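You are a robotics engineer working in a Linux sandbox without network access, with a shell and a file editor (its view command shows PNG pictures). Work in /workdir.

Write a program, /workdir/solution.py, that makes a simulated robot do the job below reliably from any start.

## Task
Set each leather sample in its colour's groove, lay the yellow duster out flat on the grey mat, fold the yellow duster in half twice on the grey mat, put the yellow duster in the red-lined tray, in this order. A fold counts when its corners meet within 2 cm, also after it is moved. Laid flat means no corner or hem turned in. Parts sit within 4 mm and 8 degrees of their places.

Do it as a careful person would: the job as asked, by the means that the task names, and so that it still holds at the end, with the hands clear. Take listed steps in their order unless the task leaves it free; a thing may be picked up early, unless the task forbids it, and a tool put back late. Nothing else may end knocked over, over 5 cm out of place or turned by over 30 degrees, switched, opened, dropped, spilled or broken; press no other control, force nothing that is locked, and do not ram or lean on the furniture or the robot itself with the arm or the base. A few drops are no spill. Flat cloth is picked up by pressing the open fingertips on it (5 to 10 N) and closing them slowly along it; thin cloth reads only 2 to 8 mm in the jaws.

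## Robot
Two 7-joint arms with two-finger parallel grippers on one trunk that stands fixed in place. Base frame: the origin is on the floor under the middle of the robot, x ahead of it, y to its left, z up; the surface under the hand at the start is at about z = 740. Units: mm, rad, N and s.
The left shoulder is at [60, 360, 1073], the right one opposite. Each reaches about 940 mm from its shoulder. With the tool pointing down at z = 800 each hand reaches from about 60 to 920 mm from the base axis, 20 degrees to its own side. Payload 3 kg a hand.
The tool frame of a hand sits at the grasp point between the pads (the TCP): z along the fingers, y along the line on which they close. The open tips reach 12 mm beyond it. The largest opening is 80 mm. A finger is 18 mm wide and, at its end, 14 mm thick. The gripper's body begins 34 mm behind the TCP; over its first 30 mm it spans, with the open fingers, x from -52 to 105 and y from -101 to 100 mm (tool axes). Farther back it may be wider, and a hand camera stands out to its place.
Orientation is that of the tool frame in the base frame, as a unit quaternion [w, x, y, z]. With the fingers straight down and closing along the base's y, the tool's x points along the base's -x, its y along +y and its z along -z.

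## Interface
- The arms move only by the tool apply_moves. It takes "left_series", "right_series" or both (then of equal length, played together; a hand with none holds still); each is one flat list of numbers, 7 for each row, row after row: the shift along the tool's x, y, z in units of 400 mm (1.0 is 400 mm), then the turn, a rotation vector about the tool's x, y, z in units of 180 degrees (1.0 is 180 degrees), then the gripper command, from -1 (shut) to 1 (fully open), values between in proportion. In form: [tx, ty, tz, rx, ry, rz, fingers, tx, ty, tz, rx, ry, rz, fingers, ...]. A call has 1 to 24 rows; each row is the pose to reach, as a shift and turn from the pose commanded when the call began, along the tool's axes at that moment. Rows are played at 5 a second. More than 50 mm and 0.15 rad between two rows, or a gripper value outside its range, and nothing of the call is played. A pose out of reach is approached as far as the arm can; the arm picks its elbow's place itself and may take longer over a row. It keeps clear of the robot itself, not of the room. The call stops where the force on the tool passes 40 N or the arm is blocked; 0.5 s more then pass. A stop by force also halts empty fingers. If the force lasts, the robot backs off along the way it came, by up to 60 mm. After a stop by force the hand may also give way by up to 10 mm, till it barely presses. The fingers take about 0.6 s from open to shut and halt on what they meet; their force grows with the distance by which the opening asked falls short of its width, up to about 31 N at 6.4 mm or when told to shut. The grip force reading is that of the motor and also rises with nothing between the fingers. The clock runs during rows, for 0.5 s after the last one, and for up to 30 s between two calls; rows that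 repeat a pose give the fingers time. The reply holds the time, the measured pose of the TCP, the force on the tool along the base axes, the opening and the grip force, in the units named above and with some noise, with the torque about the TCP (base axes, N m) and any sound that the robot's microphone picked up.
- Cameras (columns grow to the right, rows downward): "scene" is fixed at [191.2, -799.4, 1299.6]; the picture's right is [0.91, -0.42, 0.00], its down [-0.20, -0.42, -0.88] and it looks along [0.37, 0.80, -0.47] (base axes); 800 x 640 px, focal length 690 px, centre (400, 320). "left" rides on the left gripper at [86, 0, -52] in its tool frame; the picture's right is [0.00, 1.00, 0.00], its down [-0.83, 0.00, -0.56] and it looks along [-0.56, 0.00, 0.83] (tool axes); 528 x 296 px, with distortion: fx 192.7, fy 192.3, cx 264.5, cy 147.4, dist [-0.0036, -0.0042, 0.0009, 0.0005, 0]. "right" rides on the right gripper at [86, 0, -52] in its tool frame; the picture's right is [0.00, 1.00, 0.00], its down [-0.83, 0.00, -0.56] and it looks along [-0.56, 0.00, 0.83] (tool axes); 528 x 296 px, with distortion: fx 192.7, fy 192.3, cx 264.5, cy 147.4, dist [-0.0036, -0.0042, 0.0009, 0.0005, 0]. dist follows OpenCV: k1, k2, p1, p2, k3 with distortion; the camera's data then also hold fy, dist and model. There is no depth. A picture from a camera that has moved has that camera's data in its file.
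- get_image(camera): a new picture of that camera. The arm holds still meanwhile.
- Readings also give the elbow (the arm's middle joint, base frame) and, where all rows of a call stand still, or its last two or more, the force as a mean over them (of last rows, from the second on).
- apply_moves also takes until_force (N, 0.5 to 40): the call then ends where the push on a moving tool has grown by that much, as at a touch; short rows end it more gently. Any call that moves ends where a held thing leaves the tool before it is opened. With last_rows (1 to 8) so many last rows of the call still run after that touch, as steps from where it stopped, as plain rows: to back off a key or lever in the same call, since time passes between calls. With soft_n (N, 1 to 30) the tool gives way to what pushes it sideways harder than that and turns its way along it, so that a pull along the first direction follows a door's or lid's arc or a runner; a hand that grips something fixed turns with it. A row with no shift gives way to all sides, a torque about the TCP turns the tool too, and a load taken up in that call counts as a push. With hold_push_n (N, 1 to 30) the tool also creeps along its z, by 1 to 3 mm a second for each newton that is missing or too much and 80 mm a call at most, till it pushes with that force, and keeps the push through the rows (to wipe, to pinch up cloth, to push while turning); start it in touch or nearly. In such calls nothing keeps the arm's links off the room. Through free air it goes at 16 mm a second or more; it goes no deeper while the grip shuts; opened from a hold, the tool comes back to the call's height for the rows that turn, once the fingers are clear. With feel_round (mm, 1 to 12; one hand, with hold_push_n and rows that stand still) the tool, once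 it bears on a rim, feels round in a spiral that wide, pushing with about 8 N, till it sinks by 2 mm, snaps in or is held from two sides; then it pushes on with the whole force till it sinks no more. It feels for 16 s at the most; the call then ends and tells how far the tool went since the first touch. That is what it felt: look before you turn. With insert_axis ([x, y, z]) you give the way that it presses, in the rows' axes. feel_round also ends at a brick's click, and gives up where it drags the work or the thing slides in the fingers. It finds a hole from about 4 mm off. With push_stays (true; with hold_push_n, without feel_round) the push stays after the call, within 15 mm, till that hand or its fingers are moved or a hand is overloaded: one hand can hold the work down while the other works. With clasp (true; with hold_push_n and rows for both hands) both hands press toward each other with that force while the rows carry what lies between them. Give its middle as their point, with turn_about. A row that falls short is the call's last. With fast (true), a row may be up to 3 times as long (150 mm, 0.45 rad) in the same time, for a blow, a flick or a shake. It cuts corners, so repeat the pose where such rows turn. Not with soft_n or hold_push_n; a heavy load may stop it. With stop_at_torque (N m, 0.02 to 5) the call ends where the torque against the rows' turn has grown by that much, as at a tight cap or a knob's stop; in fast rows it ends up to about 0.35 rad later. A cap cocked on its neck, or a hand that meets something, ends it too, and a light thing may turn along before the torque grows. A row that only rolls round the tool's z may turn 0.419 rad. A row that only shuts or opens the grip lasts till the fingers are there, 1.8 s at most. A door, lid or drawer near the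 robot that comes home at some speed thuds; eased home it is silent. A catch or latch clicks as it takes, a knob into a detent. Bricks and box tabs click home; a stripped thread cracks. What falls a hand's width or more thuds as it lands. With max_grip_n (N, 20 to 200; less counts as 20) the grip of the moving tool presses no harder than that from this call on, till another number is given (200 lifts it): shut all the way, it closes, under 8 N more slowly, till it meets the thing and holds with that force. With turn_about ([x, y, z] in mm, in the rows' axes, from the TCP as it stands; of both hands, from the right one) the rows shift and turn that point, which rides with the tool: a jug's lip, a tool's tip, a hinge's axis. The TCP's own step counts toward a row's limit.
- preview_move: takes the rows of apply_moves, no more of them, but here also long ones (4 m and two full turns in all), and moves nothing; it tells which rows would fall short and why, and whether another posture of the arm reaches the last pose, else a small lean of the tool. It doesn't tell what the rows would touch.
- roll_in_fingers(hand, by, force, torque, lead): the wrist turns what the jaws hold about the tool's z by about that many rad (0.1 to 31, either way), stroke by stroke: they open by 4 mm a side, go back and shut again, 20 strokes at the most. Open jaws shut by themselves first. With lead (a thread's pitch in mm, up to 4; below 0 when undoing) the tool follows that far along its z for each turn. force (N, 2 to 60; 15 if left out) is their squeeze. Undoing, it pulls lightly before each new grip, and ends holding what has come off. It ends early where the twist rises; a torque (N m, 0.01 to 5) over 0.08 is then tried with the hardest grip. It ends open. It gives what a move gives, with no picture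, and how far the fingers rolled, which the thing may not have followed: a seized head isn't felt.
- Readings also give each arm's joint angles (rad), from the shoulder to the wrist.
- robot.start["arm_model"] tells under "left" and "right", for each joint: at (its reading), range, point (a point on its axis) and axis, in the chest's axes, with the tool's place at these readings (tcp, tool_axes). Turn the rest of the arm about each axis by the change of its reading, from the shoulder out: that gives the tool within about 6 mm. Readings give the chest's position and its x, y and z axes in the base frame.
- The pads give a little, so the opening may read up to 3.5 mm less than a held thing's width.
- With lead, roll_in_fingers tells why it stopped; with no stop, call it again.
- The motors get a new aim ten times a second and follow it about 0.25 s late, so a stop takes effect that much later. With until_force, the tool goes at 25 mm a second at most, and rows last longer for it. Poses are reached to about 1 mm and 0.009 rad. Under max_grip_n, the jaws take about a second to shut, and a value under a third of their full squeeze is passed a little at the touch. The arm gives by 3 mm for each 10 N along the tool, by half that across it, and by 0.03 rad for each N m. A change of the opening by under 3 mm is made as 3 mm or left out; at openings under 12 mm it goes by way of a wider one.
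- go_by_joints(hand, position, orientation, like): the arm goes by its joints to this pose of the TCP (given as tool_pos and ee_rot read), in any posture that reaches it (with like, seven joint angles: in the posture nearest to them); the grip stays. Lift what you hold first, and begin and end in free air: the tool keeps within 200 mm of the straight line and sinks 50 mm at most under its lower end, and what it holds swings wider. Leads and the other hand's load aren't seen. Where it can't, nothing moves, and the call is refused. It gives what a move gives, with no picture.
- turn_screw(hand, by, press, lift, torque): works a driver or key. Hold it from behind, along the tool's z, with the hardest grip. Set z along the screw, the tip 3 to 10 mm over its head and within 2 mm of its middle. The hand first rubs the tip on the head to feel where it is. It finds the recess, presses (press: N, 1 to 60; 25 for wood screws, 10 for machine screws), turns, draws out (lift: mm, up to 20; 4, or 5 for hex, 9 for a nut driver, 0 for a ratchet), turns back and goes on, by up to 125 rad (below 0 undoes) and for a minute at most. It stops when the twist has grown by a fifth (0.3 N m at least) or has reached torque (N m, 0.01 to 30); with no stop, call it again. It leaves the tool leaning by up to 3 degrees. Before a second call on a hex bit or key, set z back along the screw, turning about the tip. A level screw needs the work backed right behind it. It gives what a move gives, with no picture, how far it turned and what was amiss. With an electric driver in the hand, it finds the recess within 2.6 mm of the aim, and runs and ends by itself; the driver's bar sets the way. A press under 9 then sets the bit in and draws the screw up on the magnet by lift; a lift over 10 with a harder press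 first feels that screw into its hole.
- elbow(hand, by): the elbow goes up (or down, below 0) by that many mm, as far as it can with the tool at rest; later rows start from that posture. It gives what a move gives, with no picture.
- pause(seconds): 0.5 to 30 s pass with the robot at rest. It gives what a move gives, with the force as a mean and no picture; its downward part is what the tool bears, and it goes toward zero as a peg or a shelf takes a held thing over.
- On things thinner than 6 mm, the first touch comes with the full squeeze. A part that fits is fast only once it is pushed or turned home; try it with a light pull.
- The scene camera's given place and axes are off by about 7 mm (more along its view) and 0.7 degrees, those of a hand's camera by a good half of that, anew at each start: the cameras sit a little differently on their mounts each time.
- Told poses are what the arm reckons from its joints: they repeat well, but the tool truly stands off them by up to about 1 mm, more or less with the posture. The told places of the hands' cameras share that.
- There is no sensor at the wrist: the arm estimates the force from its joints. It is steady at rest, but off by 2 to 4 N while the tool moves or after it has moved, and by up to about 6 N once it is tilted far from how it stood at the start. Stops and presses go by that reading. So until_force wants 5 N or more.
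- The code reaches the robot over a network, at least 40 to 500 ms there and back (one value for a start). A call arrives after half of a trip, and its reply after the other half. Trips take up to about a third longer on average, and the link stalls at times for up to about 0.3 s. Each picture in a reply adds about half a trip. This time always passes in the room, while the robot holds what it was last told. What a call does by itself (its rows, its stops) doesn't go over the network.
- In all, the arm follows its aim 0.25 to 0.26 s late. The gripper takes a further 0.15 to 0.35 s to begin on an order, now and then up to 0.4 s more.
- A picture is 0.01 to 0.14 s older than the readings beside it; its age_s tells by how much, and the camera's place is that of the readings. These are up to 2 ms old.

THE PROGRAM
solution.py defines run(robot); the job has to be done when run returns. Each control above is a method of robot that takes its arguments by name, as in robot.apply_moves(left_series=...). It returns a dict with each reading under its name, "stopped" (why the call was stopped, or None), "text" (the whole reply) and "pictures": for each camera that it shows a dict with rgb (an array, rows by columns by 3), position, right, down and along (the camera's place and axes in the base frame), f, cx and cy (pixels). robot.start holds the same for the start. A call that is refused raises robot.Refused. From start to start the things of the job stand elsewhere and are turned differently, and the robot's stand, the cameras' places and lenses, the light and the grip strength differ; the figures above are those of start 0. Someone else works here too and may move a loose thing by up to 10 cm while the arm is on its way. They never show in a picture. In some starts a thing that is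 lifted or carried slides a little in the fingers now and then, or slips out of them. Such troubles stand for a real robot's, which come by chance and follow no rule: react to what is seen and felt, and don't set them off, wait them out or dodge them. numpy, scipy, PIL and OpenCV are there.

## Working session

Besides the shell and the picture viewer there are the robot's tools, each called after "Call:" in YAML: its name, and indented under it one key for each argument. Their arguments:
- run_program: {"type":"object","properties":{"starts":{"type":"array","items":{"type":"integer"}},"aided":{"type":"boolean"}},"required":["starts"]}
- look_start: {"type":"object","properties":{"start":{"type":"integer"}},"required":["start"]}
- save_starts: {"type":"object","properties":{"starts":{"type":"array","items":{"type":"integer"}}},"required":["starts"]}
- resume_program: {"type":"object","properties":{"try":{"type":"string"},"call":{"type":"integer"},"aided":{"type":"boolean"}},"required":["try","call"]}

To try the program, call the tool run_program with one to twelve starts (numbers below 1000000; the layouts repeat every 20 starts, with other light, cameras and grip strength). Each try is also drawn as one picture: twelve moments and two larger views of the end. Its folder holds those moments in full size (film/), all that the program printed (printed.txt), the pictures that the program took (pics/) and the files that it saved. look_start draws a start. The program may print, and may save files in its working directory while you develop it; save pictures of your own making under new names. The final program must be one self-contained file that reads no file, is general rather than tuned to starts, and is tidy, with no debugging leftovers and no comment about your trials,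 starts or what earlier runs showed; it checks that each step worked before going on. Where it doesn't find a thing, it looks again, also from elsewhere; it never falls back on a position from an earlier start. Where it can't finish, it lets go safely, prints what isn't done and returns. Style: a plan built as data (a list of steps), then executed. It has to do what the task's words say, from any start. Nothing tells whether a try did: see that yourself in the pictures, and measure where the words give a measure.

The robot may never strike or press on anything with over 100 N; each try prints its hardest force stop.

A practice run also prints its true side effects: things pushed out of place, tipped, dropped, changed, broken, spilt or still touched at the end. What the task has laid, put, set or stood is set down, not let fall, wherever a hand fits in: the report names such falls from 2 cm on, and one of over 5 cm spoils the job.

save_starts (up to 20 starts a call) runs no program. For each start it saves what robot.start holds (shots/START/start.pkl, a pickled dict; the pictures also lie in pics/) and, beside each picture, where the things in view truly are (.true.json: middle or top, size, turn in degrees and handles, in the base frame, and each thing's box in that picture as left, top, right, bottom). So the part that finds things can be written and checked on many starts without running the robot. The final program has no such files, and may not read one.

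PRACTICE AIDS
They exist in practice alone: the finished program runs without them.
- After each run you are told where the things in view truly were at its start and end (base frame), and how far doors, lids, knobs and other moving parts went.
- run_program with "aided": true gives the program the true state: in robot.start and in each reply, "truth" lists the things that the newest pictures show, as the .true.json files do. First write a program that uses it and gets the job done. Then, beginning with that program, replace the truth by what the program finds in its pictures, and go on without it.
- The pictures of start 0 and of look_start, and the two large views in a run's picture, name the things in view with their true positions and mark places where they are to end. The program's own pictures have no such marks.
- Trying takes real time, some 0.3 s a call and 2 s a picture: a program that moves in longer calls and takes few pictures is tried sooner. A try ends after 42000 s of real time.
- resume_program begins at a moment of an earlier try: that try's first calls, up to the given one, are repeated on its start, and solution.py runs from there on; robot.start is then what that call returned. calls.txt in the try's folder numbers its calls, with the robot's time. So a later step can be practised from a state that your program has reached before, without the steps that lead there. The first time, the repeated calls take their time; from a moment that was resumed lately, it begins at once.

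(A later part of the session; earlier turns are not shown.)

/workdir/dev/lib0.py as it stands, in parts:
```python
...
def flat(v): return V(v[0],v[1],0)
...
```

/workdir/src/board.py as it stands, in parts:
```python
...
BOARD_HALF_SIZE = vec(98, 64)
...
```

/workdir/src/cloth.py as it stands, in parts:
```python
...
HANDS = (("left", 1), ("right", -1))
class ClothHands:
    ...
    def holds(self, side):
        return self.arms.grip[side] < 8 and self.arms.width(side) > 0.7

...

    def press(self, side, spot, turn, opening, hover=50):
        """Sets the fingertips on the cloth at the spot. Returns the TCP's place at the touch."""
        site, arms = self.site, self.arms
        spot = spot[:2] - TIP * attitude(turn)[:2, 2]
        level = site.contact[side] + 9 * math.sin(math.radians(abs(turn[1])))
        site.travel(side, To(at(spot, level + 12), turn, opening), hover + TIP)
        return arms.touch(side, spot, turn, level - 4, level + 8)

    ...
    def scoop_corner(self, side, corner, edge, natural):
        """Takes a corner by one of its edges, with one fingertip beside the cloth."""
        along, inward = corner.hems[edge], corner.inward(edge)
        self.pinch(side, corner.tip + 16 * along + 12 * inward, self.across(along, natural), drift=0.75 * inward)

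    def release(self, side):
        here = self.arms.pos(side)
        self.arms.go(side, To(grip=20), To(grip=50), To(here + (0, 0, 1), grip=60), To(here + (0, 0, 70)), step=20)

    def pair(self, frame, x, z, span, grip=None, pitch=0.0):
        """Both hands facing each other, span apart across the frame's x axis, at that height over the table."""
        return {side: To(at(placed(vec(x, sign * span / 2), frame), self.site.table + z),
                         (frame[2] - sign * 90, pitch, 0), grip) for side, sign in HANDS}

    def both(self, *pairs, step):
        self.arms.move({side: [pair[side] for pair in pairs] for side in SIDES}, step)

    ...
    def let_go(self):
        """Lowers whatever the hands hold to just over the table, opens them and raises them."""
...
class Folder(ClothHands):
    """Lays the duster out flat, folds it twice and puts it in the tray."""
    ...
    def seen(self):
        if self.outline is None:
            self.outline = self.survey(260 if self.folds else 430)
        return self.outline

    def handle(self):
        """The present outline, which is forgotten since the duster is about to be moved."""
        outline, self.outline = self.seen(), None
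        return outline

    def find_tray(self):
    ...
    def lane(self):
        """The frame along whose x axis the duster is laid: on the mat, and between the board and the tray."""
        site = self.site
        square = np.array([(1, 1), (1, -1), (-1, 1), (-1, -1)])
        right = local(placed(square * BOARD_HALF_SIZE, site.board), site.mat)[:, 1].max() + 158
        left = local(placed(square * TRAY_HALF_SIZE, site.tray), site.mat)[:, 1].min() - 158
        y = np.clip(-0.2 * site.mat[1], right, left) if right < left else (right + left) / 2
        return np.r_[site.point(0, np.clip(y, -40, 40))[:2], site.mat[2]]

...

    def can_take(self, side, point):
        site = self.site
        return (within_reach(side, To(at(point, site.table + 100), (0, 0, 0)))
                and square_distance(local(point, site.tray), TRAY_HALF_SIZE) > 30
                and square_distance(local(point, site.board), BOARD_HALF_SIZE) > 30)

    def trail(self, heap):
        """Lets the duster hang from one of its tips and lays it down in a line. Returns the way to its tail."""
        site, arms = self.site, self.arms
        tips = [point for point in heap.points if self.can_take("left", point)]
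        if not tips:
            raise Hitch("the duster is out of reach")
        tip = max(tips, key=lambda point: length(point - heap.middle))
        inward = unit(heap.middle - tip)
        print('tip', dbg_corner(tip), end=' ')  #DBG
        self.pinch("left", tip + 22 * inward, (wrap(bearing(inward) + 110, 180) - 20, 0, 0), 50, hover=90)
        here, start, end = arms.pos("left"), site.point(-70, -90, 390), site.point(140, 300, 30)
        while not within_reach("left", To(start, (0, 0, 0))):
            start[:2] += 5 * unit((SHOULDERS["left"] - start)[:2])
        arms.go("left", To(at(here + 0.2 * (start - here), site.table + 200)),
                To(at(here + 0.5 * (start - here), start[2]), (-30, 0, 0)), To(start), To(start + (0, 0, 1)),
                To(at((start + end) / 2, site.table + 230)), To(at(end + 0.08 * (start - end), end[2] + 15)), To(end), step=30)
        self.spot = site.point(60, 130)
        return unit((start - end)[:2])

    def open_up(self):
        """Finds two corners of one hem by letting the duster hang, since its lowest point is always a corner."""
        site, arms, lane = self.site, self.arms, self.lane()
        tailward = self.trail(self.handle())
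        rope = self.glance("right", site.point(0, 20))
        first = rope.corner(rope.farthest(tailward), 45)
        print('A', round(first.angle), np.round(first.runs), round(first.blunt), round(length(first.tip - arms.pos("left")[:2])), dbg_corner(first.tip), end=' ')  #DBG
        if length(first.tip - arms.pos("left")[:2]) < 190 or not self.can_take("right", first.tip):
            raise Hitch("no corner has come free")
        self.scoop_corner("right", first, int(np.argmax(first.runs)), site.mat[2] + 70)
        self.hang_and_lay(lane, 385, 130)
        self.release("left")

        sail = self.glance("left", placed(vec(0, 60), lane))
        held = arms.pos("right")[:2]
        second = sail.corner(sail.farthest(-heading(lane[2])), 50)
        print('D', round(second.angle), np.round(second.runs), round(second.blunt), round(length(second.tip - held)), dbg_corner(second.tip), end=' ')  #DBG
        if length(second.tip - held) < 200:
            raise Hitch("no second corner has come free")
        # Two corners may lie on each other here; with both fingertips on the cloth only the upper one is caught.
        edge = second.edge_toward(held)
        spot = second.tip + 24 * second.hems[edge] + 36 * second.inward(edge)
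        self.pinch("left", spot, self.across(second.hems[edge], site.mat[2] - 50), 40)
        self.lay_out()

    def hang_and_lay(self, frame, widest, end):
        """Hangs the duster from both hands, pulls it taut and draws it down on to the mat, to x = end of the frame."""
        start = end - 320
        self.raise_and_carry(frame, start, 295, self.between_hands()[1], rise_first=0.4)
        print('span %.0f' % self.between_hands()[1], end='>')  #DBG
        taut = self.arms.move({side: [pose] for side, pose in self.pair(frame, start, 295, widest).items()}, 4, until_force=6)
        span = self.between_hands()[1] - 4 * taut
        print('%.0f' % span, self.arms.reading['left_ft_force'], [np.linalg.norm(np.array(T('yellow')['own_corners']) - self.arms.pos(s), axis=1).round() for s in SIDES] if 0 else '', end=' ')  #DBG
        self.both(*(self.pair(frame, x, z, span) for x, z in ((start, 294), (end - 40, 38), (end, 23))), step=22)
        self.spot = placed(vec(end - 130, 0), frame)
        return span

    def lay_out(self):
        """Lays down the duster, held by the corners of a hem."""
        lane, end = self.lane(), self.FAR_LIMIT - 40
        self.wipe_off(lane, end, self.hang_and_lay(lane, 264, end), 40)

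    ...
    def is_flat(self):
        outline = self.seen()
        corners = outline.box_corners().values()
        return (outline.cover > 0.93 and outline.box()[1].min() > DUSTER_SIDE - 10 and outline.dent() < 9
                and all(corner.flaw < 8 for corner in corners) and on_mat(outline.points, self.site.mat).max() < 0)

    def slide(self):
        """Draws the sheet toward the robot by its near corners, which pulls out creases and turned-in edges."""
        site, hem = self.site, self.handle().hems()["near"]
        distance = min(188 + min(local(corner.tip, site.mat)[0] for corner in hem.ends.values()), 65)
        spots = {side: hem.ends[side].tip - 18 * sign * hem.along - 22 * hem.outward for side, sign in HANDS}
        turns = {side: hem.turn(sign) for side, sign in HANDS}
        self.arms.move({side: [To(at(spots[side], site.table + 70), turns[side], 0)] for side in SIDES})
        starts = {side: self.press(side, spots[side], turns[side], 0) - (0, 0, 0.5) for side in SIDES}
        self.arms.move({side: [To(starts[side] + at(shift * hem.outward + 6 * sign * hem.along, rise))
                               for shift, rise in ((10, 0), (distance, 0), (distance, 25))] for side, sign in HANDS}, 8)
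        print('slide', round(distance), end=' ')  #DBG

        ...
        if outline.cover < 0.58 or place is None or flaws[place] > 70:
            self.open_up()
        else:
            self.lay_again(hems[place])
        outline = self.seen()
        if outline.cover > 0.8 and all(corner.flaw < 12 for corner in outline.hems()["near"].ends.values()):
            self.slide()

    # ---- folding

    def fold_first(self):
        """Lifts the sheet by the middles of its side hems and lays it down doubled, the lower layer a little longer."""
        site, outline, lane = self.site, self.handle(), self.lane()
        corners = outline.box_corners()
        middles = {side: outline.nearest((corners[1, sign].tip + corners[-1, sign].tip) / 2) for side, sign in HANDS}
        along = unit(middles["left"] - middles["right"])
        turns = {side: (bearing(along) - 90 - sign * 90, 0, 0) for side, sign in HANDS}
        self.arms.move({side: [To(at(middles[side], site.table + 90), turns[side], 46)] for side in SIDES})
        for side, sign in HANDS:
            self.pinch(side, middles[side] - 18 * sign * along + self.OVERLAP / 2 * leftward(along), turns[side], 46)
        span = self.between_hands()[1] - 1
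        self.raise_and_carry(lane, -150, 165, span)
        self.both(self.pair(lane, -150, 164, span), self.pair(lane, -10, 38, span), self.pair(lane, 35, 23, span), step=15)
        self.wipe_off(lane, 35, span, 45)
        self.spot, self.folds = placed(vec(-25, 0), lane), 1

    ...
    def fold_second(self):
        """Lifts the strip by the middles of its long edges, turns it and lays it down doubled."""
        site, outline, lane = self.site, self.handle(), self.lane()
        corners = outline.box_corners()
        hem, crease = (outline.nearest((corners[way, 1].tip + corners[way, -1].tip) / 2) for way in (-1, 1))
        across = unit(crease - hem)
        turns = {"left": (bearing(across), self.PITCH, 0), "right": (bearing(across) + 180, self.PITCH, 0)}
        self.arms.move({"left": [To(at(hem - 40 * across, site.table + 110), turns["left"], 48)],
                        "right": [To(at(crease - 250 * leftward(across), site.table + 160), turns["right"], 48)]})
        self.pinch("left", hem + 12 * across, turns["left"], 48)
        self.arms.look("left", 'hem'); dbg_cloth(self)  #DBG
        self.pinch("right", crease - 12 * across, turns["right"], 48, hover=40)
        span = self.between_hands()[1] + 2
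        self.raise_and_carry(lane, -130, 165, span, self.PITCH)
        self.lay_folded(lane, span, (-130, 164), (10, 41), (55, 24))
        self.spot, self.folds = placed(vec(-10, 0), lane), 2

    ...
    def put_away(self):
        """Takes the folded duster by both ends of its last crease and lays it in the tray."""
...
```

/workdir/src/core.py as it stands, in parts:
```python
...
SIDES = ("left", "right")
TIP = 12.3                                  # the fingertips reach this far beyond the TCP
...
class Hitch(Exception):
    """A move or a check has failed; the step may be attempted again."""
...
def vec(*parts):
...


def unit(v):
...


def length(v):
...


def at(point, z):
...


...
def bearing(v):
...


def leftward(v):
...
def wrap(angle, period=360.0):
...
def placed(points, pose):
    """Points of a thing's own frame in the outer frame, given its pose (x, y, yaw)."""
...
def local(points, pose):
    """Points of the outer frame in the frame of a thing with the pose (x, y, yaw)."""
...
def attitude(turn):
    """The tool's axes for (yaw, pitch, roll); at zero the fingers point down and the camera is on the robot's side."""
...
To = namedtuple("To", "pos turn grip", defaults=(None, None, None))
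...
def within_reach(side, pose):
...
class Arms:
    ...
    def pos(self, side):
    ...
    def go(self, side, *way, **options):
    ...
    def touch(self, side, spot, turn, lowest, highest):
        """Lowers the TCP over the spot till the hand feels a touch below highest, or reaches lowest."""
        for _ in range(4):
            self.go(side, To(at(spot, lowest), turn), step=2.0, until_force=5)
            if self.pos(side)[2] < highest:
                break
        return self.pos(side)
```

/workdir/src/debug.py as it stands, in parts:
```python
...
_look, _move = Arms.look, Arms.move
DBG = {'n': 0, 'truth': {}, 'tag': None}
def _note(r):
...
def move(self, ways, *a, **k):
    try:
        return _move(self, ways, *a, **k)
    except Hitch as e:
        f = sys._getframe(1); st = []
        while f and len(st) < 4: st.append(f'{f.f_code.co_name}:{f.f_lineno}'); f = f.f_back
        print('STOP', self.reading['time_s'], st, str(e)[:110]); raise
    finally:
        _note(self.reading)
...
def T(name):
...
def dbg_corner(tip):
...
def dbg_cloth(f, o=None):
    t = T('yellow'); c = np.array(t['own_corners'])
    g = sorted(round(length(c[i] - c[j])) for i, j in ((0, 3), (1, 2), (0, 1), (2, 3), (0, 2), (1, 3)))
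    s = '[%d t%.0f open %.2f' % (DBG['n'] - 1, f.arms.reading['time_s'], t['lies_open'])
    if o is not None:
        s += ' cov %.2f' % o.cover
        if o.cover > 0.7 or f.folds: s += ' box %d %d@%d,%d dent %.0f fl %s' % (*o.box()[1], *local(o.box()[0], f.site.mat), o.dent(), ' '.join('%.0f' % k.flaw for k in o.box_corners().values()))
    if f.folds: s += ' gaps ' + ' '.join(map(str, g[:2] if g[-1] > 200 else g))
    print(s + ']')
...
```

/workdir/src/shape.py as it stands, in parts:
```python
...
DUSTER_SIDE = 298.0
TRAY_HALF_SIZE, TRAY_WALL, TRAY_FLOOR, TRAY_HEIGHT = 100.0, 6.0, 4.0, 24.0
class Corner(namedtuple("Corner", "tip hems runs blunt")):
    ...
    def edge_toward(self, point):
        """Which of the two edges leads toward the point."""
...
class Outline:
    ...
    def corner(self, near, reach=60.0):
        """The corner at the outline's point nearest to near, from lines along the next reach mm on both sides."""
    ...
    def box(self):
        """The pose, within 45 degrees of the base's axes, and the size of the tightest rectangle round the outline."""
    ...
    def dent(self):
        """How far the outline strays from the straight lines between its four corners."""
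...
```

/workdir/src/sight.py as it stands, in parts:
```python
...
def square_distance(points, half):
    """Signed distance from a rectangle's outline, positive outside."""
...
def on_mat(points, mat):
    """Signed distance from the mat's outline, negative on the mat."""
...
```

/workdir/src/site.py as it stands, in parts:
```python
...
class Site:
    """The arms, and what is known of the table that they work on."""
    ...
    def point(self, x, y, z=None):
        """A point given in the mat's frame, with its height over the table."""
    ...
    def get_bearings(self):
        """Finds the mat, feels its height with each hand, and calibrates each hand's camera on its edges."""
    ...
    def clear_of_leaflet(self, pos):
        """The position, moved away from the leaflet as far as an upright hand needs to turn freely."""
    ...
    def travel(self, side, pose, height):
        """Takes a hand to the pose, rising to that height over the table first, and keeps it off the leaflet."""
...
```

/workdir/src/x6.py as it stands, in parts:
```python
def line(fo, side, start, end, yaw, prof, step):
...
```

View /workdir/runs/045_start6/film.png

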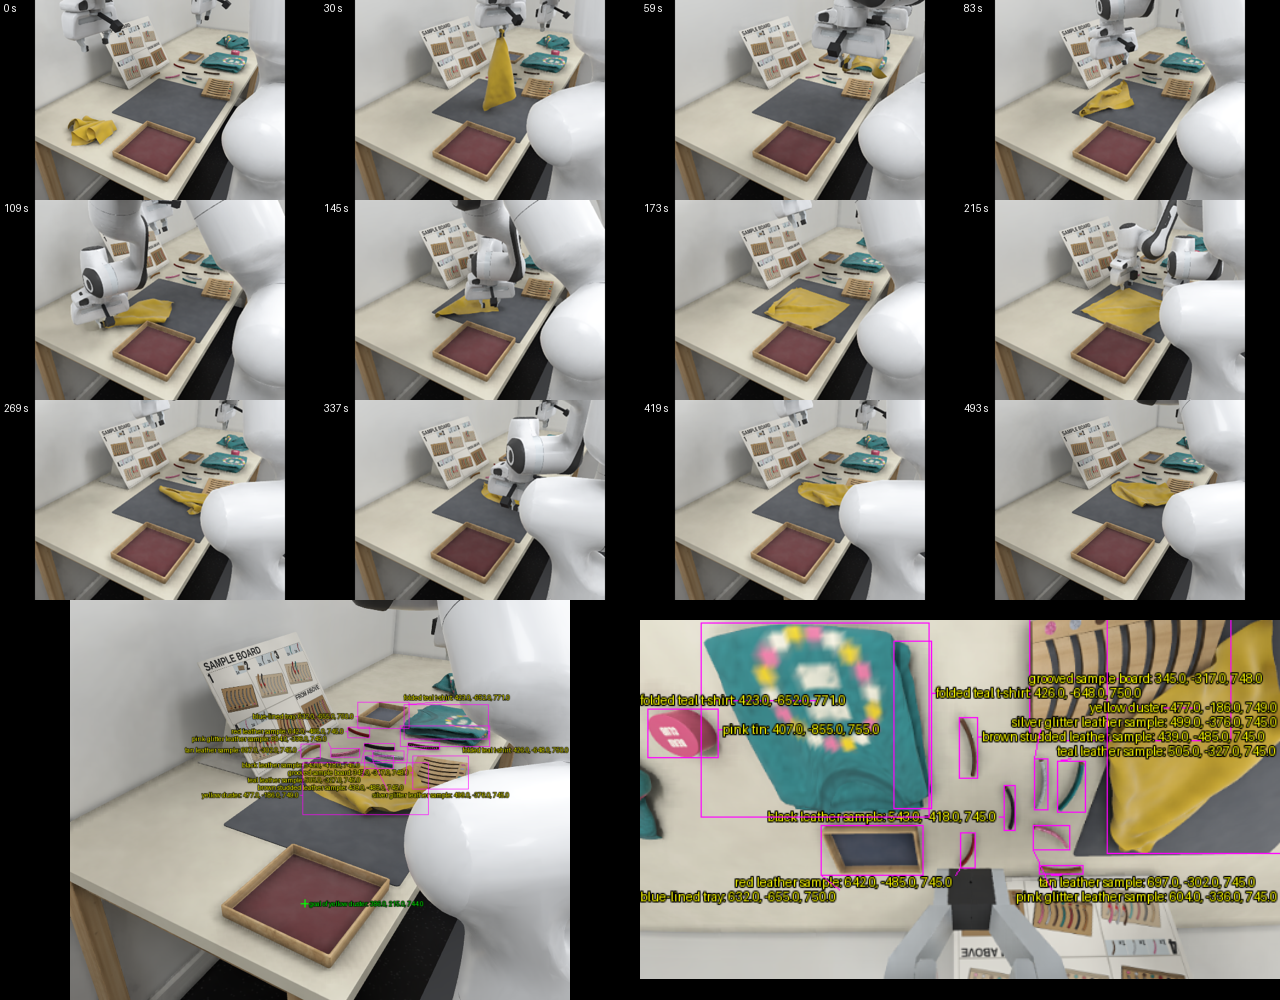

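```bash
cd /workdir/src; python3 - <<'E'
s=open('cloth.py').read()
def rep(a,b,new):
    global s
    i=s.index(a); j=s.index(b,i); s=s[:i]+new+s[j:]
def sub(a,b):
    global s
    assert s.count(a)==1,(a,s.count(a)); s=s.replace(a,b)
rep('    def press(','    def release(','''    def fingers_fit(self, spot, turn, opening):
        """Whether fingertips set down round the spot stay off the tray and the board."""
        site = self.site
        across = np.linspace(-1, 1, 9) * (opening / 2 + 14)
        tips = placed([(x, y) for x in (-9, 9) for y in across], np.r_[spot[:2], turn[0]])
        return min(square_distance(local(tips, site.tray), TRAY_HALF_SIZE).min(),
                   square_distance(local(tips, site.board), BOARD_HALF_SIZE).min()) > 4

    def can_pinch(self, side, spot, turn, opening=44):
        return within_reach(side, To(at(spot, self.site.table + 100), turn)) and self.fingers_fit(spot, turn, opening)

    def press(self, side, spot, turn, opening, hover=50):
        """Sets the fingertips on the cloth at the spot. Returns the TCP's place at the touch."""
        site, arms = self.site, self.arms
        if not self.fingers_fit(spot, turn, opening):
            raise Hitch("the tray or the board is in the fingers' way")
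        spot = spot[:2] - TIP * attitude(turn)[:2, 2]
        level = site.contact[side] + 9 * math.sin(math.radians(abs(turn[1])))
        site.travel(side, To(at(spot, level + 12), turn, opening), hover + TIP)
        return arms.touch(side, spot, turn, level - 4, level + 8)

    def pinch(self, side, spot, turn, opening=44, drift=(0, 0), hover=50):
        """Presses the open fingertips on the cloth and shuts them slowly along it; drift steers where they meet."""
        start = self.press(side, spot, turn, opening, hover) - (0, 0, 1)
        print('z%.1f' % (start[2] + 1 - self.site.contact[side]), end=' ')  #DBG
        widths = list(np.linspace(opening, 10, 1 + round((opening - 10) / 4))[1:]) + [10, 10, 0, 0, 0, 0]
        rises = [0] * (len(widths) - 4) + [3, 6, 8, 9]
        rub = 0.6 * attitude(turn)[:, 0]
        self.arms.go(side, *(To(start + at(drift, 0) * (opening - width) / 2 + rub * (-1) ** i + (0, 0, rise), turn, width)
                             for i, (width, rise) in enumerate(zip(widths, rises))))
        print('w%.1f' % self.arms.width(side), end=' ')  #DBG
        return self.holds(side)

    def catch(self, side, spot, turn, inward, opening=44, drift=0.0, hover=50):
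        """Pinches the cloth at the spot or, failing that, farther inward."""
        for depth, share in ((0, drift), (16, 0), (30, 0)):
            there = spot + depth * inward
            if self.fingers_fit(there, turn, opening) and self.pinch(side, there, turn, opening, share * inward, hover):
                return
        raise Hitch("the fingers did not catch the cloth")

    @staticmethod
    def across(along, natural):
        """The turn at which the fingers shut across a direction; of the two ways round, the one nearer to natural."""
        return natural + wrap(bearing(along) - natural, 180), 0, 0

    def corner_grasp(self, corner, edge, natural):
        """The spot and the turn for taking a corner by one of its edges, with one fingertip beside the cloth."""
        along, turn = corner.hems[edge], self.across(corner.hems[edge], natural)
        spots = [corner.tip + inset * along + 12 * corner.inward(edge) for inset in (16, 21, 26, 31)]
        return next((spot for spot in spots if self.fingers_fit(spot, turn, 44)), spots[0]), turn

    def take_corner(self, side, corner, edge, natural):
        self.catch(side, *self.corner_grasp(corner, edge, natural), corner.inward(edge), drift=0.75)

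''')
rep('    def can_take(','        here, start, end','''    def trail(self, heap):
        """Lets the duster hang from one of its tips and lays it down in a line. Returns the way to its tail."""
        site, arms = self.site, self.arms
        for tip in sorted(heap.points, key=lambda point: -length(point - heap.middle)):
            inward = unit(heap.middle - tip)
            spot, turn = tip + 28 * inward, self.across(leftward(inward), -20)
            if self.can_pinch("left", spot, turn):
                break
        else:
            raise Hitch("the duster is out of reach")
        print('tip', dbg_corner(tip), end=' ')  #DBG
        self.catch("left", spot, turn, inward, hover=90)
''')
sub(''' < 190 or not self.can_take("right", first.tip):''',''' < 190:''')
sub('''self.scoop_corner("right", first,''','''self.take_corner("right", first,''')
sub('''        self.hang_and_lay(lane, 385, 130)''','''        self.hang_and_lay(lane, 385, 130, self.PITCH)''')
sub('''        self.pinch("left", spot, self.across(second.hems[edge], site.mat[2] - 50), 40)''',
'''        yaw = self.across(second.hems[edge], site.mat[2] - 50)[0]
        self.catch("left", spot, (yaw, self.PITCH / 2, 0), second.inward(edge), 40)''')
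sub('def hang_and_lay(self, frame, widest, end):','def hang_and_lay(self, frame, widest, end, pitch=0.0):')
sub('''        self.both(*(self.pair(frame, x, z, span) for x, z in ((start, 294), (end - 40, 38), (end, 23))), step=22)''',
'''        self.both(self.pair(frame, start, 294, span), self.pair(frame, end - 40, 38, span, pitch=pitch),
                  self.pair(frame, end, 23, span, pitch=pitch), step=22)''')
sub('''        print('%.0f' % span, self.arms.reading['left_ft_force'], [np.linalg.norm(np.array(T('yellow')['own_corners']) - self.arms.pos(s), axis=1).round() for s in SIDES] if 0 else '', end=' ')  #DBG''','''        print('%.0f' % span, end=' ')  #DBG''')
sub('''        y = np.clip(-0.2 * site.mat[1], right, left) if right < left else (right + left) / 2
        return np.r_[site.point(0, np.clip(y, -40, 40))[:2], site.mat[2]]''','''        y = np.clip(-0.2 * site.mat[1], right, left) if right < left else (right + left) / 2
        return np.r_[site.point(0, np.clip(y, -45, 55))[:2], site.mat[2]]''')
sub("[:, 1].max() + 158","[:, 1].max() + 168"); sub("[:, 1].min() - 158","[:, 1].min() - 168")
rep('    def slide(','    # ---- folding','''    def smooth(self, hem, pull):
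        """Strokes the corners of a hem down with the shut fingertips, and draws the sheet on by them along the lane."""
        site, arms, lane = self.site, self.arms, self.lane()
        turns = {side: hem.turn(sign) for side, sign in HANDS}
        spots = {}
        for side, sign in HANDS:
            choice = [hem.ends[side].tip - inset * sign * hem.along - 11 * hem.outward for inset in range(9, 40, 3)]
            spots[side] = next((spot for spot in choice if self.fingers_fit(spot, turns[side], 0)), choice[-1])
        arms.move({side: [To(at(spots[side] - 20 * sign * hem.along - 36 * hem.outward, site.contact[side] + rise), turns[side], 0)
                          for rise in (60, 12)] for side, sign in HANDS})
        arms.move({side: [To(at(spots[side] - 16 * sign * hem.along - 30 * hem.outward, site.contact[side] + 5)),
                          To(at(spots[side], site.contact[side] + 4.5))] for side, sign in HANDS}, step=6)
        starts = {side: arms.touch(side, spots[side], turns[side], site.contact[side] - 4, site.contact[side] + 8)
                  for side in SIDES}
        middle = local((hem.ends["left"].tip + hem.ends["right"].tip) / 2, lane)
        shift = placed(vec(pull, np.clip(-middle[1], -abs(pull) / 3, abs(pull) / 3)), vec(0, 0, lane[2]))
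        ends = {side: starts[side] + at(shift + 2 * sign * hem.along, -0.5) for side, sign in HANDS}
        arms.move({side: [To(starts[side] - (0, 0, 0.5)), To(ends[side]), To(ends[side] + (0, 0, 6)), To(ends[side] + (0, 0, 60))]
                   for side in SIDES}, step=10)

    def grasps(self, hem):
        """For each hand, the corner of the hem, the edge to take it by and the yaw to come near."""
        return {side: (hem.ends[side], hem.ends[side].edge_toward(hem.ends[side].tip - sign * hem.along), hem.turn(sign)[0])
                for side, sign in HANDS}

    def lay_again(self, hem):
        """Takes the sheet up by the corners of a hem and lays it down afresh."""
        site = self.site
        self.handle()
        self.arms.move({side: [To(site.clear_of_leaflet(at(hem.ends[side].tip, site.table + 90)), hem.turn(sign), 44)]
                        for side, sign in HANDS})
        for side, grasp in self.grasps(hem).items():
            self.take_corner(side, *grasp)
        self.lay_out()

    def spread(self):
        """Brings the duster one stage nearer to lying flat."""
        self.folds = 0
        if self.site.tray is None:
            self.find_tray()
        outline = self.seen()
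        hems = outline.hems()
        # The far hem is the one that was held last: if that did not make the sheet flat, another one is better.
        flaws = {place: hem.flaw + 5 * (place == "far") for place, hem in hems.items()
                 if all(self.can_pinch(side, *self.corner_grasp(*grasp)) for side, grasp in self.grasps(hem).items())}
        place = min(flaws, key=flaws.get, default=None)
        print('flaws', {k: round(v) for k, v in flaws.items()}, end=' ')  #DBG
        if outline.cover < 0.58 or place is None or flaws[place] > 70:
            self.open_up()
        else:
            self.lay_again(hems[place])
        outline = self.seen()
        near = outline.hems()["near"]
        if outline.cover > 0.88 and near.flaw < 30 and abs(local(outline.middle, self.lane())[1]) < 15:
            self.handle()
            self.smooth(near, -np.clip(185 + min(local(end.tip, self.site.mat)[0] for end in near.ends.values()), 2, 45))
            self.smooth(self.handle().hems()["far"], 4)

''')
sub('''        return (outline.cover > 0.93 and outline.box()[1].min() > DUSTER_SIDE - 10 and outline.dent() < 9
                and all(corner.flaw < 8 for corner in corners) and on_mat(outline.points, self.site.mat).max() < 0)''',
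'''        return (outline.cover > 0.95 and outline.box()[1].min() > DUSTER_SIDE - 8 and outline.dent() < 11
                and all(corner.flaw < 8 for corner in corners) and on_mat(outline.points, self.site.mat).max() < 15)''')
sub('''            self.pinch(side, middles[side] - 18 * sign * along + self.OVERLAP / 2 * leftward(along), turns[side], 46)''',
'''            self.catch(side, middles[side] - 18 * sign * along + self.OVERLAP / 2 * leftward(along), turns[side], -sign * along, 46)''')
sub('''self.pinch("left", hem + 12 * across, turns["left"], 48)''','''self.catch("left", hem + 12 * across, turns["left"], across, 48)''')
sub('''self.pinch("right", crease - 12 * across, turns["right"], 48, hover=40)''','''self.catch("right", crease - 12 * across, turns["right"], -across, 48, hover=40)''')
open('cloth.py','w').write(s)
s=open('core.py').read()
sub('''        for _ in range(4):
            self.go(side, To(at(spot, lowest)''','''        if length(self.pos(side)[:2] - spot[:2]) > 10:
            raise Hitch("the hand does not reach the spot")
        for _ in range(4):
            self.go(side, To(at(spot, lowest)''')
open('core.py','w').write(s)
s=open('debug.py').read()
sub('''    if f.folds: s += ' gaps ' ''','''    if t['lies_open'] > 0.9 or f.folds: s += ' z ' + ' '.join('%d' % (z - 742) for z in c[:, 2])
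    if f.folds: s += ' gaps ' ''')
sub('''    try:
        return _move(self, ways, *a, **k)
''','''    try:
        r = _move(self, ways, *a, **k)
        for sd, w in ways.items():
            p = [x.pos for x in w if x.pos is not None]
            if not r and p and length(p[-1] - self.pos(sd)) > 12: print('SHORT', sd, sys._getframe(2).f_code.co_name, p[-1].round(), self.pos(sd).round(), self.reading['text'][:0])
        return r
''')
open('debug.py','w').write(s)
E
cat > x5.py <<'E'
def run(robot):
  try:
    _note(robot.start)
    site = Site(robot); fo = Folder(site)
    site.get_bearings()
    B = T('grooved'); site.board = vec(*B['centre'][:2], B['yaw'])
    try:
        for n in range(6):
            try:
                if fo.is_flat(): break
                fo.spread()
            except Hitch as e:
                print('HITCH', e); fo.outline = None; fo.let_go()
        if fo.is_flat() or fo.seen().cover > 0.93:
            print('FLAT', fo.is_flat()); fo.fold_first(); fo.fold_second(); fo.seen(); fo.put_away(); fo.seen()
    except Hitch as e: print('HITCH', e); fo.let_go()
  except Exception as e: print(traceback.format_exc()[-400:])
  print(site.arms.reading['time_s'], round(_time.time() - _T0))
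E
./build.sh core.py sight.py board.py site.py samples.py shape.py cloth.py debug.py x5.py; python3 -m pyflakes ../solution.py 2>/dev/null | head
```

```text
built
```

Call:
run_program:
  starts: [0,13,6,8]
  aided: true

```text
start 0: the program ran to its end; ended at 489 s after 194 calls; force stops 0; side effects: none; picture: runs/046_start0/film.png
truly, at the start (base frame, mm): grooved sample board middle [410.0, -253.0, 746.0], turned -92.0 degrees; tan leather sample middle [680.0, -247.0, 745.0], turned -104.0 degrees; black leather sample middle [544.0, -278.0, 745.0], turned -98.0 degrees; red leather sample middle [678.0, -319.0, 745.0], turned 60.0 degrees; teal leather sample middle [543.0, -163.0, 745.0], turned -90.0 degrees; brown studded leather sample middle [561.0, -335.0, 745.0], turned -89.0 degrees; silver glitter leather sample middle [559.0, -234.0, 745.0], turned -80.0 degrees; pink glitter leather sample middle [698.0, -171.0, 746.0], turned 162.0 degrees; yellow duster middle [708.0, 388.0, 757.0], its own corners [[816.0, 420.0, 741.0], [794.0, 338.0, 748.0], [585.0, 387.0, 741.0], [716.0, 471.0, 742.0]], 27% lying open; grey mat top [517.0, 60.0, 742.0], turned 90.0 degrees; cloth tray top [435.0, 366.0, 744.0], turned -92.0 degrees; sample leaflet middle [863.0, -224.0, 873.0], turned -92.0 degrees; red-lined tray middle [435.0, 366.0, 752.0], turned -92.0 degrees; blue-lined tray middle [682.0, -505.0, 750.0], turned -90.0 degrees; folded teal t-shirt middle [473.0, -502.0, 771.0], turned -89.0 degrees
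truly, at the end (base frame, mm): grooved sample board middle [410.0, -253.0, 746.0], turned -92.0 degrees; tan leather sample middle [680.0, -247.0, 745.0], turned -104.0 degrees; black leather sample middle [544.0, -278.0, 745.0], turned -98.0 degrees; red leather sample middle [678.0, -319.0, 745.0], turned 60.0 degrees; teal leather sample middle [543.0, -163.0, 745.0], turned -90.0 degrees; brown studded leather sample middle [561.0, -335.0, 745.0], turned -89.0 degrees; silver glitter leather sample middle [559.0, -234.0, 745.0], turned -80.0 degrees; pink glitter leather sample middle [698.0, -171.0, 746.0], turned 162.0 degrees; yellow duster middle [409.0, 329.0, 758.0], its own corners [[374.0, 228.0, 743.0], [358.0, 421.0, 749.0], [359.0, 440.0, 745.0], [323.0, 313.0, 742.0]], 32% lying open; grey mat top [517.0, 60.0, 742.0], turned 90.0 degrees; cloth tray top [435.0, 366.0, 744.0], turned -92.0 degrees; red-lined tray middle [435.0, 366.0, 752.0], turned -92.0 degrees; folded teal t-shirt middle [473.0, -502.0, 771.0], turned -89.0 degrees; folded teal t-shirt middle [476.0, -498.0, 750.0], turned -91.0 degrees; pink tin middle [457.0, -705.0, 755.0], turned -90.0 degrees; blue-lined tray middle [682.0, -505.0, 750.0], turned -90.0 degrees
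left [-0.6 -0.5 -0.6 -0.2  0.1  0.2] 754.0 right [ 0.7 -0.8 -6.2 -0.   0.   0.1] 754.4 [11 t60 open 0.27 cov 0.25]
tray [-0.7 -0.4  1. ] [  0.02 -12.14   0.  ]
flaws {} tip #2:45 z0.0 w3.4 [14 t89 open 0.36 cov 0.31]
A 65 [116.  99.] 2 272 #0:12 SHORT right travel [484. 176. 766.] [524. 134. 914.] 
HITCH the hand does not reach the spot
[15 t101 open 0.38 cov 0.36]
flaws {'near': 39, 'right': 95} tip #0:9 z2.5 w0.0 z2.4 w1.9 [16 t131 open 0.39 cov 0.34]
A 105 [ 22. 183.] 4 296 #2:22 z1.4 w2.4 span 265>321 [17 t163 open 0.44 cov 0.42]
D 92 [250. 241.] 4 249 #1:3 z2.8 w2.1 span 229>255 [18 t196 open 0.84 cov 0.82 box 290 288@29,-22 dent 25 fl 3 3 5 16]
flaws {'far': 34, 'near': 9, 'left': 25, 'right': 27} z1.6 w2.2 z1.2 w2.2 span 255>263 [19 t235 open 0.95 cov 0.93 box 293 297@6,-16 dent 8 fl 11 2 2 5 z 14 14 9 1]
[20 t254 open 0.94 cov 0.92 box 301 291@-29,-12 dent 21 fl 10 4 10 5 z 15 13 1 1]
[21 t272 open 0.95 cov 0.93 box 305 291@-25,-11 dent 18 fl 2 4 9 3 z 8 10 1 1]
flaws {'far': 12, 'near': 15, 'left': 6, 'right': 13} z1.6 w2.1 z1.3 w2.1 span 264>264 [22 t319 open 0.96 cov 0.94 box 298 294@6,-16 dent 7 fl 5 5 2 5 z 13 1 1 19]
untwist [-0.136, 0.543, 0.822, 1.419, -0.145, 1.663, 0.691] [0.464, 0.415, 0.021, 1.415, 0.173, 1.672, 0.485] None
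[23 t341 open 0.99 cov 0.95 box 298 295@-30,-12 dent 10 fl 4 4 3 5 z 13 1 1 19]
[24 t359 open 1.00 cov 0.96 box 301 295@-29,-13 dent 4 fl 2 4 2 1 z 9 1 1 13]
FLAT True
z1.6 w2.2 z1.0 w2.2 [25 t395 open 0.49 cov 0.48 box 151 301@-22,-11 dent 6 fl 2 7 2 1 z 1 1 2 1 gaps 5 6]
z4.0 w2.2 [26 t410 open 0.50 z 2 1 1 1 gaps 25 29]
z2.7 w1.9 [27 t439 open 0.29 cov 0.29 box 174 191@-10,-36 dent 26 fl 3 5 2 18 z 1 10 10 3 gaps 7 54 60 87 138 145]
tray [-1.   1.8  1. ] [  0.02 -12.14   0.  ]
[30 t448 open 0.29 cov 0.28 box 175 189@-10,-36 dent 27 fl 3 6 2 17 z 1 10 10 3 gaps 7 54 60 87 138 145]
regrasp 1.9 1.9 [31 t488 open 0.32 cov 0.33 box 181 219@-107,267 dent 34 fl 4 3 24 10 z 1 7 3 0 gaps 19 99]
488.5 809

start 13: the program ran to its end; ended at 371 s after 162 calls; force stops 0; side effects: none; picture: runs/046_start13/film.png
truly, at the start (base frame, mm): grooved sample board middle [350.0, -280.0, 748.0], turned 75.0 degrees; tan leather sample middle [614.0, -340.0, 745.0], turned -93.0 degrees; black leather sample middle [512.0, -381.0, 745.0], turned -87.0 degrees; red leather sample middle [638.0, -387.0, 745.0], turned -76.0 degrees; teal leather sample middle [519.0, -248.0, 747.0], turned 5.0 degrees; brown studded leather sample middle [637.0, -441.0, 745.0], turned -74.0 degrees; silver glitter leather sample middle [499.0, -322.0, 745.0], turned -89.0 degrees; pink glitter leather sample middle [606.0, -272.0, 745.0], turned 128.0 degrees; yellow duster middle [657.0, 306.0, 757.0], its own corners [[749.0, 354.0, 741.0], [752.0, 270.0, 741.0], [562.0, 304.0, 742.0], [643.0, 391.0, 741.0]], 26% lying open; grey mat top [467.0, -40.0, 742.0], turned 90.0 degrees; cloth tray top [369.0, 273.0, 744.0], turned -94.0 degrees; sample leaflet middle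 [813.0, -261.0, 873.0], turned -88.0 degrees; red-lined tray middle [369.0, 273.0, 752.0], turned -94.0 degrees; folded teal t-shirt middle [423.0, -602.0, 771.0], turned -89.0 degrees
truly, at the end (base frame, mm): grooved sample board middle [350.0, -280.0, 748.0], turned 75.0 degrees; tan leather sample middle [614.0, -340.0, 745.0], turned -93.0 degrees; black leather sample middle [512.0, -381.0, 745.0], turned -87.0 degrees; red leather sample middle [638.0, -387.0, 745.0], turned -76.0 degrees; teal leather sample middle [519.0, -248.0, 747.0], turned 5.0 degrees; brown studded leather sample middle [637.0, -441.0, 745.0], turned -74.0 degrees; silver glitter leather sample middle [499.0, -322.0, 745.0], turned -89.0 degrees; pink glitter leather sample middle [606.0, -272.0, 745.0], turned 128.0 degrees; yellow duster middle [456.0, -7.0, 750.0], its own corners [[368.0, -15.0, 743.0], [415.0, -4.0, 743.0], [394.0, 68.0, 743.0], [408.0, 72.0, 743.0]], 27% lying open; grey mat top [467.0, -40.0, 742.0], turned 90.0 degrees; cloth tray top [369.0, 273.0, 744.0], turned -94.0 degrees; red-lined tray middle [369.0, 273.0, 752.0], turned -94.0 degrees; sample leaflet middle [813.0, -261.0, 873.0], turned -88.0 degrees
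left [ 4.2 -0.4  3.1  0.2 -0.1  0.2] 754.3 right [-1.2  3.6  0.8  0.2  0.   0.1] 754.4 [11 t53 open 0.26 cov 0.23]
tray [0.1 0.5 1. ] [ 0.03 38.87  0.  ]
flaws {} tip #2:44 z-0.5 w2.0 [14 t82 open 0.39 cov 0.34]
A 88 [ 48. 126.] 2 286 #0:1 z1.4 w2.0 span 263>322 [15 t112 open 0.40 cov 0.38]
D 93 [239. 136.] 8 254 #1:9 z2.6 w0.0 z2.4 w2.3 span 238>263 [16 t150 open 0.93 cov 0.91 box 287 296@8,52 dent 8 fl 3 3 7 4 z 15 9 8 25]
[17 t169 open 0.96 cov 0.93 box 288 297@-19,41 dent 8 fl 3 3 2 3 z 15 7 6 25]
[18 t187 open 0.97 cov 0.95 box 297 300@-12,39 dent 5 fl 2 3 2 2 z 11 7 6 19]
flaws {'far': 9, 'near': 5, 'right': 4} z1.5 w2.3 z1.6 w2.3 span 265>263 [19 t229 open 0.97 cov 0.96 box 299 297@9,42 dent 8 fl 3 4 4 3 z 12 19 1 1]
[20 t248 open 0.98 cov 0.97 box 298 298@-31,29 dent 10 fl 4 4 3 2 z 12 19 1 1]
[21 t266 open 0.99 cov 0.98 box 298 297@-30,29 dent 3 fl 1 4 2 4 z 9 8 1 1]
FLAT True
z1.2 w2.3 z1.5 w2.0 [22 t301 open 0.50 cov 0.49 box 150 299@-23,38 dent 5 fl 4 3 7 1 z 1 1 2 1 gaps 2 8]
z3.6 w2.0 [23 t315 open 0.51 z 3 2 1 1 gaps 27 32]
z3.0 w2.7 [24 t344 open 0.27 cov 0.27 box 170 165@-12,31 dent 25 fl 1 8 5 6 z 1 1 1 1 gaps 5 48 71 76 83 88]
tray [-1.  -0.7 -1. ] [ 0.03 37.29  0.  ]
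[27 t353 open 0.27 cov 0.27 box 170 165@-12,31 dent 25 fl 1 9 5 6 z 1 1 1 1 gaps 5 48 71 76 83 88]
STOP 367.4 ['put_away:1685', 'run:1792', '<module>:75', '_run_code:88'] stopped in row 11 (left hand): the held thing left the tool; the commanded pose is now the measured one
HITCH stopped in row 11 (left hand): the held thing left the tool; the commanded pose is now the measured one
371.0 615

start 6: the program ran to its end; ended at 650 s after 231 calls; force stops 0; side effects: none; picture: runs/046_start6/film.png
truly, at the start (base frame, mm): grooved sample board middle [345.0, -317.0, 748.0], turned -80.0 degrees; tan leather sample middle [697.0, -302.0, 745.0], turned 176.0 degrees; black leather sample middle [543.0, -418.0, 745.0], turned -80.0 degrees; red leather sample middle [642.0, -485.0, 745.0], turned -106.0 degrees; teal leather sample middle [505.0, -327.0, 745.0], turned -99.0 degrees; brown studded leather sample middle [439.0, -485.0, 745.0], turned -79.0 degrees; silver glitter leather sample middle [499.0, -376.0, 745.0], turned -85.0 degrees; pink glitter leather sample middle [604.0, -336.0, 745.0], turned -35.0 degrees; yellow duster middle [638.0, 241.0, 757.0], its own corners [[724.0, 275.0, 741.0], [723.0, 190.0, 741.0], [563.0, 280.0, 741.0], [645.0, 333.0, 741.0]], 22% lying open; grey mat top [467.0, -90.0, 742.0], turned 90.0 degrees; cloth tray top [387.0, 206.0, 744.0], turned -91.0 degrees; red-lined tray middle [387.0, 206.0, 752.0], turned -91.0 degrees; sample leaflet middle [816.0, -305.0, 873.0], turned -90.0 degrees
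truly, at the end (base frame, mm): grooved sample board middle [345.0, -317.0, 748.0], turned -80.0 degrees; tan leather sample middle [697.0, -302.0, 745.0], turned 176.0 degrees; black leather sample middle [543.0, -418.0, 745.0], turned -80.0 degrees; red leather sample middle [642.0, -485.0, 745.0], turned -106.0 degrees; teal leather sample middle [505.0, -327.0, 745.0], turned -99.0 degrees; brown studded leather sample middle [439.0, -485.0, 745.0], turned -79.0 degrees; silver glitter leather sample middle [499.0, -376.0, 745.0], turned -85.0 degrees; pink glitter leather sample middle [604.0, -336.0, 745.0], turned -35.0 degrees; yellow duster middle [337.0, 146.0, 759.0], its own corners [[245.0, 167.0, 739.0], [349.0, 234.0, 751.0], [311.0, 252.0, 750.0], [273.0, 165.0, 741.0]], 27% lying open; grey mat top [467.0, -90.0, 742.0], turned 90.0 degrees; cloth tray top [387.0, 206.0, 744.0], turned -91.0 degrees; red-lined tray middle [387.0, 206.0, 752.0], turned -91.0 degrees; folded teal t-shirt middle [423.0, -652.0, 771.0], turned -89.0 degrees; folded teal t-shirt middle [426.0, -648.0, 750.0], turned -91.0 degrees; blue-lined tray middle [632.0, -655.0, 750.0], turned -90.0 degrees; pink tin middle [407.0, -855.0, 755.0], turned -90.0 degrees
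ov 0.36]
A 117 [23. 29.] 3 324 #1:10 z1.3 w2.0 span 293>384 [18 t222 open 0.45 cov 0.43]
D 94 [172. 242.] 1 229 #0:2 SHORT left travel [465. -94. 767.] [509. -23. 984.] 
HITCH the hand does not reach the spot
[20 t234 open 0.46 cov 0.45]
flaws {'far': 255, 'near': 33, 'left': 39} tip #3:18 z1.9 w2.2 [21 t258 open 0.45 cov 0.41]
A 91 [ 34. 237.] 5 336 #1:5 z2.0 w1.8 span 307>375 [22 t292 open 0.44 cov 0.42]
D 92 [219. 234.] 5 252 #0:3 z3.2 w2.2 span 226>254 [23 t327 open 0.84 cov 0.84 box 282 297@17,60 dent 10 fl 2 5 1 4]
flaws {'far': 18, 'right': 17} SHORT left spread [ 337. -166.  830.] [ 411. -122.  934.] 
SHORT right spread [ 610. -183.  830.] [ 531. -300.  893.] 
z1.4 w2.2 z2.3 w0.0 z2.0 w2.6 span 239>248 untwist [-1.389, -0.817, 0.997, 2.684, 0.752, 1.119, -0.969] [-0.396, -0.464, 0.016, 2.737, 0.009, 0.871, -0.387] None
[24 t389 open 0.73 cov 0.72 box 289 270@13,30 dent 14 fl 0 1 22 21]
flaws {'far': 38, 'near': 82, 'left': 9, 'right': 65} z1.3 w2.6 z1.5 w2.2 span 246>262 [25 t435 open 0.92 cov 0.90 box 292 297@12,27 dent 4 fl 1 3 7 1 z 1 1 20 16]
[26 t457 open 0.95 cov 0.93 box 292 294@-15,30 dent 6 fl 1 4 4 3 z 1 1 20 16]
[27 t478 open 0.96 cov 0.95 box 298 296@-11,30 dent 4 fl 2 4 4 2 z 1 1 9 17]
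FLAT True
z1.6 w2.2 z1.7 w2.2 [28 t516 open 0.53 cov 0.50 box 156 312@-19,31 dent 19 fl 1 3 10 4 z 1 5 2 1 gaps 18 38]
z3.1 w1.8 [29 t532 open 0.49 z 1 2 1 1 gaps 12 35]
z3.2 w0.0 z3.5 w2.6 untwist [-2.426, 0.913, 2.082, 2.67, -0.833, 1.199, 0.276] [-0.393, -0.461, 0.016, 2.733, 0.012, 0.878, -0.386] None
untwist [2.859, -1.236, -1.752, 1.592, -0.852, 1.532, 1.213] [0.583, 0.559, 0.098, 1.644, 0.204, 1.269, 0.585] None
[30 t585 open 0.30 cov 0.29 box 162 216@-15,27 dent 47 fl 7 1 5 8 z 1 2 7 0 gaps 28 34 51 79 83 110]
tray [-1.6 -0.4  0. ] [-0.06 38.    0.  ]
[33 t595 open 0.30 cov 0.29 box 163 216@-15,27 dent 48 fl 7 0 5 8 z 1 2 7 0 gaps 28 34 51 79 83 110]
regrasp 2.0 2.4 SHORT left raise_and_carry [277. 278. 930.] [299. 245. 930.] 
SHORT right raise_and_carry [274. 137. 930.] [286. 121. 930.] 
SHORT left lay_folded [439. 275. 768.] [299. 246. 929.] 
SHORT right lay_folded [436. 134. 768.] [285. 125. 922.] 
untwist [-2.414, 0.96, 2.079, 2.674, -0.866, 1.232, 0.305] [-0.396, -0.482, 0.019, 2.742, 0.007, 0.88, -0.374] None
untwist [-1.377, -1.363, 1.478, 2.274, 1.152, 1.854, -0.531] [0.103, 0.059, 0.23, 2.388, 0.131, 1.084, 0.255] None
[35 t649 open 0.27 cov 0.27 box 169 204@-137,237 dent 60 fl 10 2 12 4 z -3 9 8 -1 gaps 28 42 95 103 108 124]
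649.3 1213

start 8: the program ran to its end; ended at 535 s after 205 calls; force stops 0; side effects: none; picture: runs/046_start8/film.png
truly, at the start (base frame, mm): grooved sample board middle [512.0, -200.0, 748.0], turned 109.0 degrees; tan leather sample middle [776.0, -293.0, 745.0], turned -94.0 degrees; black leather sample middle [656.0, -348.0, 745.0], turned -92.0 degrees; red leather sample middle [795.0, -345.0, 745.0], turned -91.0 degrees; teal leather sample middle [474.0, -371.0, 745.0], turned -101.0 degrees; brown studded leather sample middle [714.0, -391.0, 745.0], turned 93.0 degrees; silver glitter leather sample middle [668.0, -302.0, 745.0], turned -100.0 degrees; pink glitter leather sample middle [775.0, -244.0, 745.0], turned 105.0 degrees; yellow duster middle [827.0, 297.0, 759.0], its own corners [[906.0, 349.0, 741.0], [915.0, 251.0, 748.0], [754.0, 309.0, 743.0], [841.0, 380.0, 741.0]], 26% lying open; grey mat top [617.0, 10.0, 742.0], turned 90.0 degrees; cloth tray top [532.0, 339.0, 744.0], turned -91.0 degrees; pink tin middle [557.0, -755.0, 755.0], turned -90.0 degrees; red-lined tray middle [532.0, 339.0, 752.0], turned -91.0 degrees; folded teal t-shirt middle [573.0, -552.0, 771.0], turned -89.0 degrees; folded teal t-shirt middle [576.0, -548.0, 750.0], turned -91.0 degrees
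truly, at the end (base frame, mm): grooved sample board middle [512.0, -200.0, 748.0], turned 109.0 degrees; tan leather sample middle [776.0, -293.0, 745.0], turned -94.0 degrees; black leather sample middle [656.0, -348.0, 745.0], turned -92.0 degrees; red leather sample middle [795.0, -345.0, 745.0], turned -91.0 degrees; teal leather sample middle [474.0, -371.0, 745.0], turned -101.0 degrees; brown studded leather sample middle [714.0, -391.0, 745.0], turned 93.0 degrees; silver glitter leather sample middle [668.0, -302.0, 745.0], turned -100.0 degrees; pink glitter leather sample middle [775.0, -244.0, 745.0], turned 105.0 degrees; yellow duster middle [527.0, 337.0, 758.0], its own corners [[432.0, 261.0, 773.0], [511.0, 456.0, 757.0], [453.0, 464.0, 762.0], [500.0, 222.0, 741.0]], 41% lying open; grey mat top [617.0, 10.0, 742.0], turned 90.0 degrees; cloth tray top [533.0, 342.0, 744.0], turned -91.0 degrees; red-lined tray middle [533.0, 342.0, 752.0], turned -91.0 degrees; folded teal t-shirt middle [573.0, -552.0, 771.0], turned -89.0 degrees; folded teal t-shirt middle [576.0, -548.0, 750.0], turned -91.0 degrees; pink tin middle [557.0, -755.0, 755.0], turned -90.0 degrees
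SHORT left get_bearings [ 683.    9. 1110.] [ 641.    5. 1118.] 
SHORT left get_bearings [ 624.  -50. 1000.] [ 637.    2. 1108.] 
left [ -5.   -3.9 -11.3   0.3  -0.1  -0.4] 754.1 SHORT right get_bearings [ 676.   11. 1110.] [ 658.  -18. 1105.] 
SHORT right get_bearings [ 617.   70. 1000.] [ 653.  -11. 1097.] 
right [1.  0.6 5.9 0.1 0.4 0.3] 755.0 [11 t60 open 0.26 cov 0.22]
tray [-1.5  0.3  0. ] [-0.08 55.    0.  ]
flaws {} tip #2:46 z-0.1 w2.6 [14 t88 open 0.30 cov 0.24]
A 47 [121.  35.] 13 303 #0:15 z-0.3 w1.8 span 276>382 [15 t120 open 0.36 cov 0.33]
D 91 [207.  94.] 4 251 #1:3 z2.2 w0.0 z2.5 w1.8 span 224>264 [17 t161 open 0.38 cov 0.36]
flaws {'far': 54, 'near': 64, 'left': 141} tip #0:2 z2.6 w3.0 [18 t183 open 0.26 cov 0.23]
A 135 [23. 40.] 3 273 #2:37 z4.1 w2.8 span 241>328 [19 t217 open 0.30 cov 0.29]
D 91 [134. 188.] 4 167 #1:2 HITCH no second corner has come free
[21 t228 open 0.32 cov 0.31]
flaws {'far': 67, 'near': 17} tip #0:31 z3.2 w2.4 [22 t251 open 0.36 cov 0.31]
A 67 [12. 16.] 3 293 #2:18 z2.1 w2.4 span 280>383 [23 t283 open 0.34 cov 0.32]
D 92 [154.  94.] 4 209 #1:2 z2.2 w0.0 z2.4 w2.0 span 180>233 [24 t324 open 0.62 cov 0.60]
flaws {'far': 49, 'near': 8, 'left': 48, 'right': 117} z1.4 w2.2 z1.4 w2.2 span 243>263 [25 t364 open 0.96 cov 0.95 box 296 294@8,51 dent 12 fl 4 2 5 6 z 17 1 1 11]
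[26 t383 open 0.96 cov 0.94 box 297 294@-24,54 dent 12 fl 3 4 5 6 z 18 0 1 11]
[27 t402 open 0.98 cov 0.95 box 297 295@-22,54 dent 7 fl 3 3 5 4 z 14 0 1 4]
FLAT True
z1.7 w2.0 z1.3 w2.2 [28 t439 open 0.49 cov 0.48 box 150 302@-21,56 dent 10 fl 3 9 6 3 z -1 1 1 1 gaps 31 37]
z3.5 w2.2 [29 t454 open 0.49 z -1 1 1 1 gaps 41 54]
z3.3 w1.8 untwist [-2.525, 0.794, 2.269, 2.752, -0.672, 1.07, 0.29] [-0.236, -0.536, -0.005, 2.794, -0.005, 0.878, -0.229] None
[30 t489 open 0.34 cov 0.33 box 167 248@-16,22 dent 47 fl 2 4 6 7 z 8 1 1 1 gaps 18 92 104 119 131 149]
tray [-1.8  0.3  0. ] [-0.08 55.    0.  ]
[33 t498 open 0.34 cov 0.33 box 167 248@-16,23 dent 49 fl 1 6 6 6 z 8 1 1 1 gaps 18 92 104 119 131 149]
regrasp 1.8 2.8 [34 t535 open 0.41 cov 0.42 box 174 269@-93,331 dent 33 fl 8 5 5 12 z 31 15 20 -1 gaps 59 85]
534.6 1017
```

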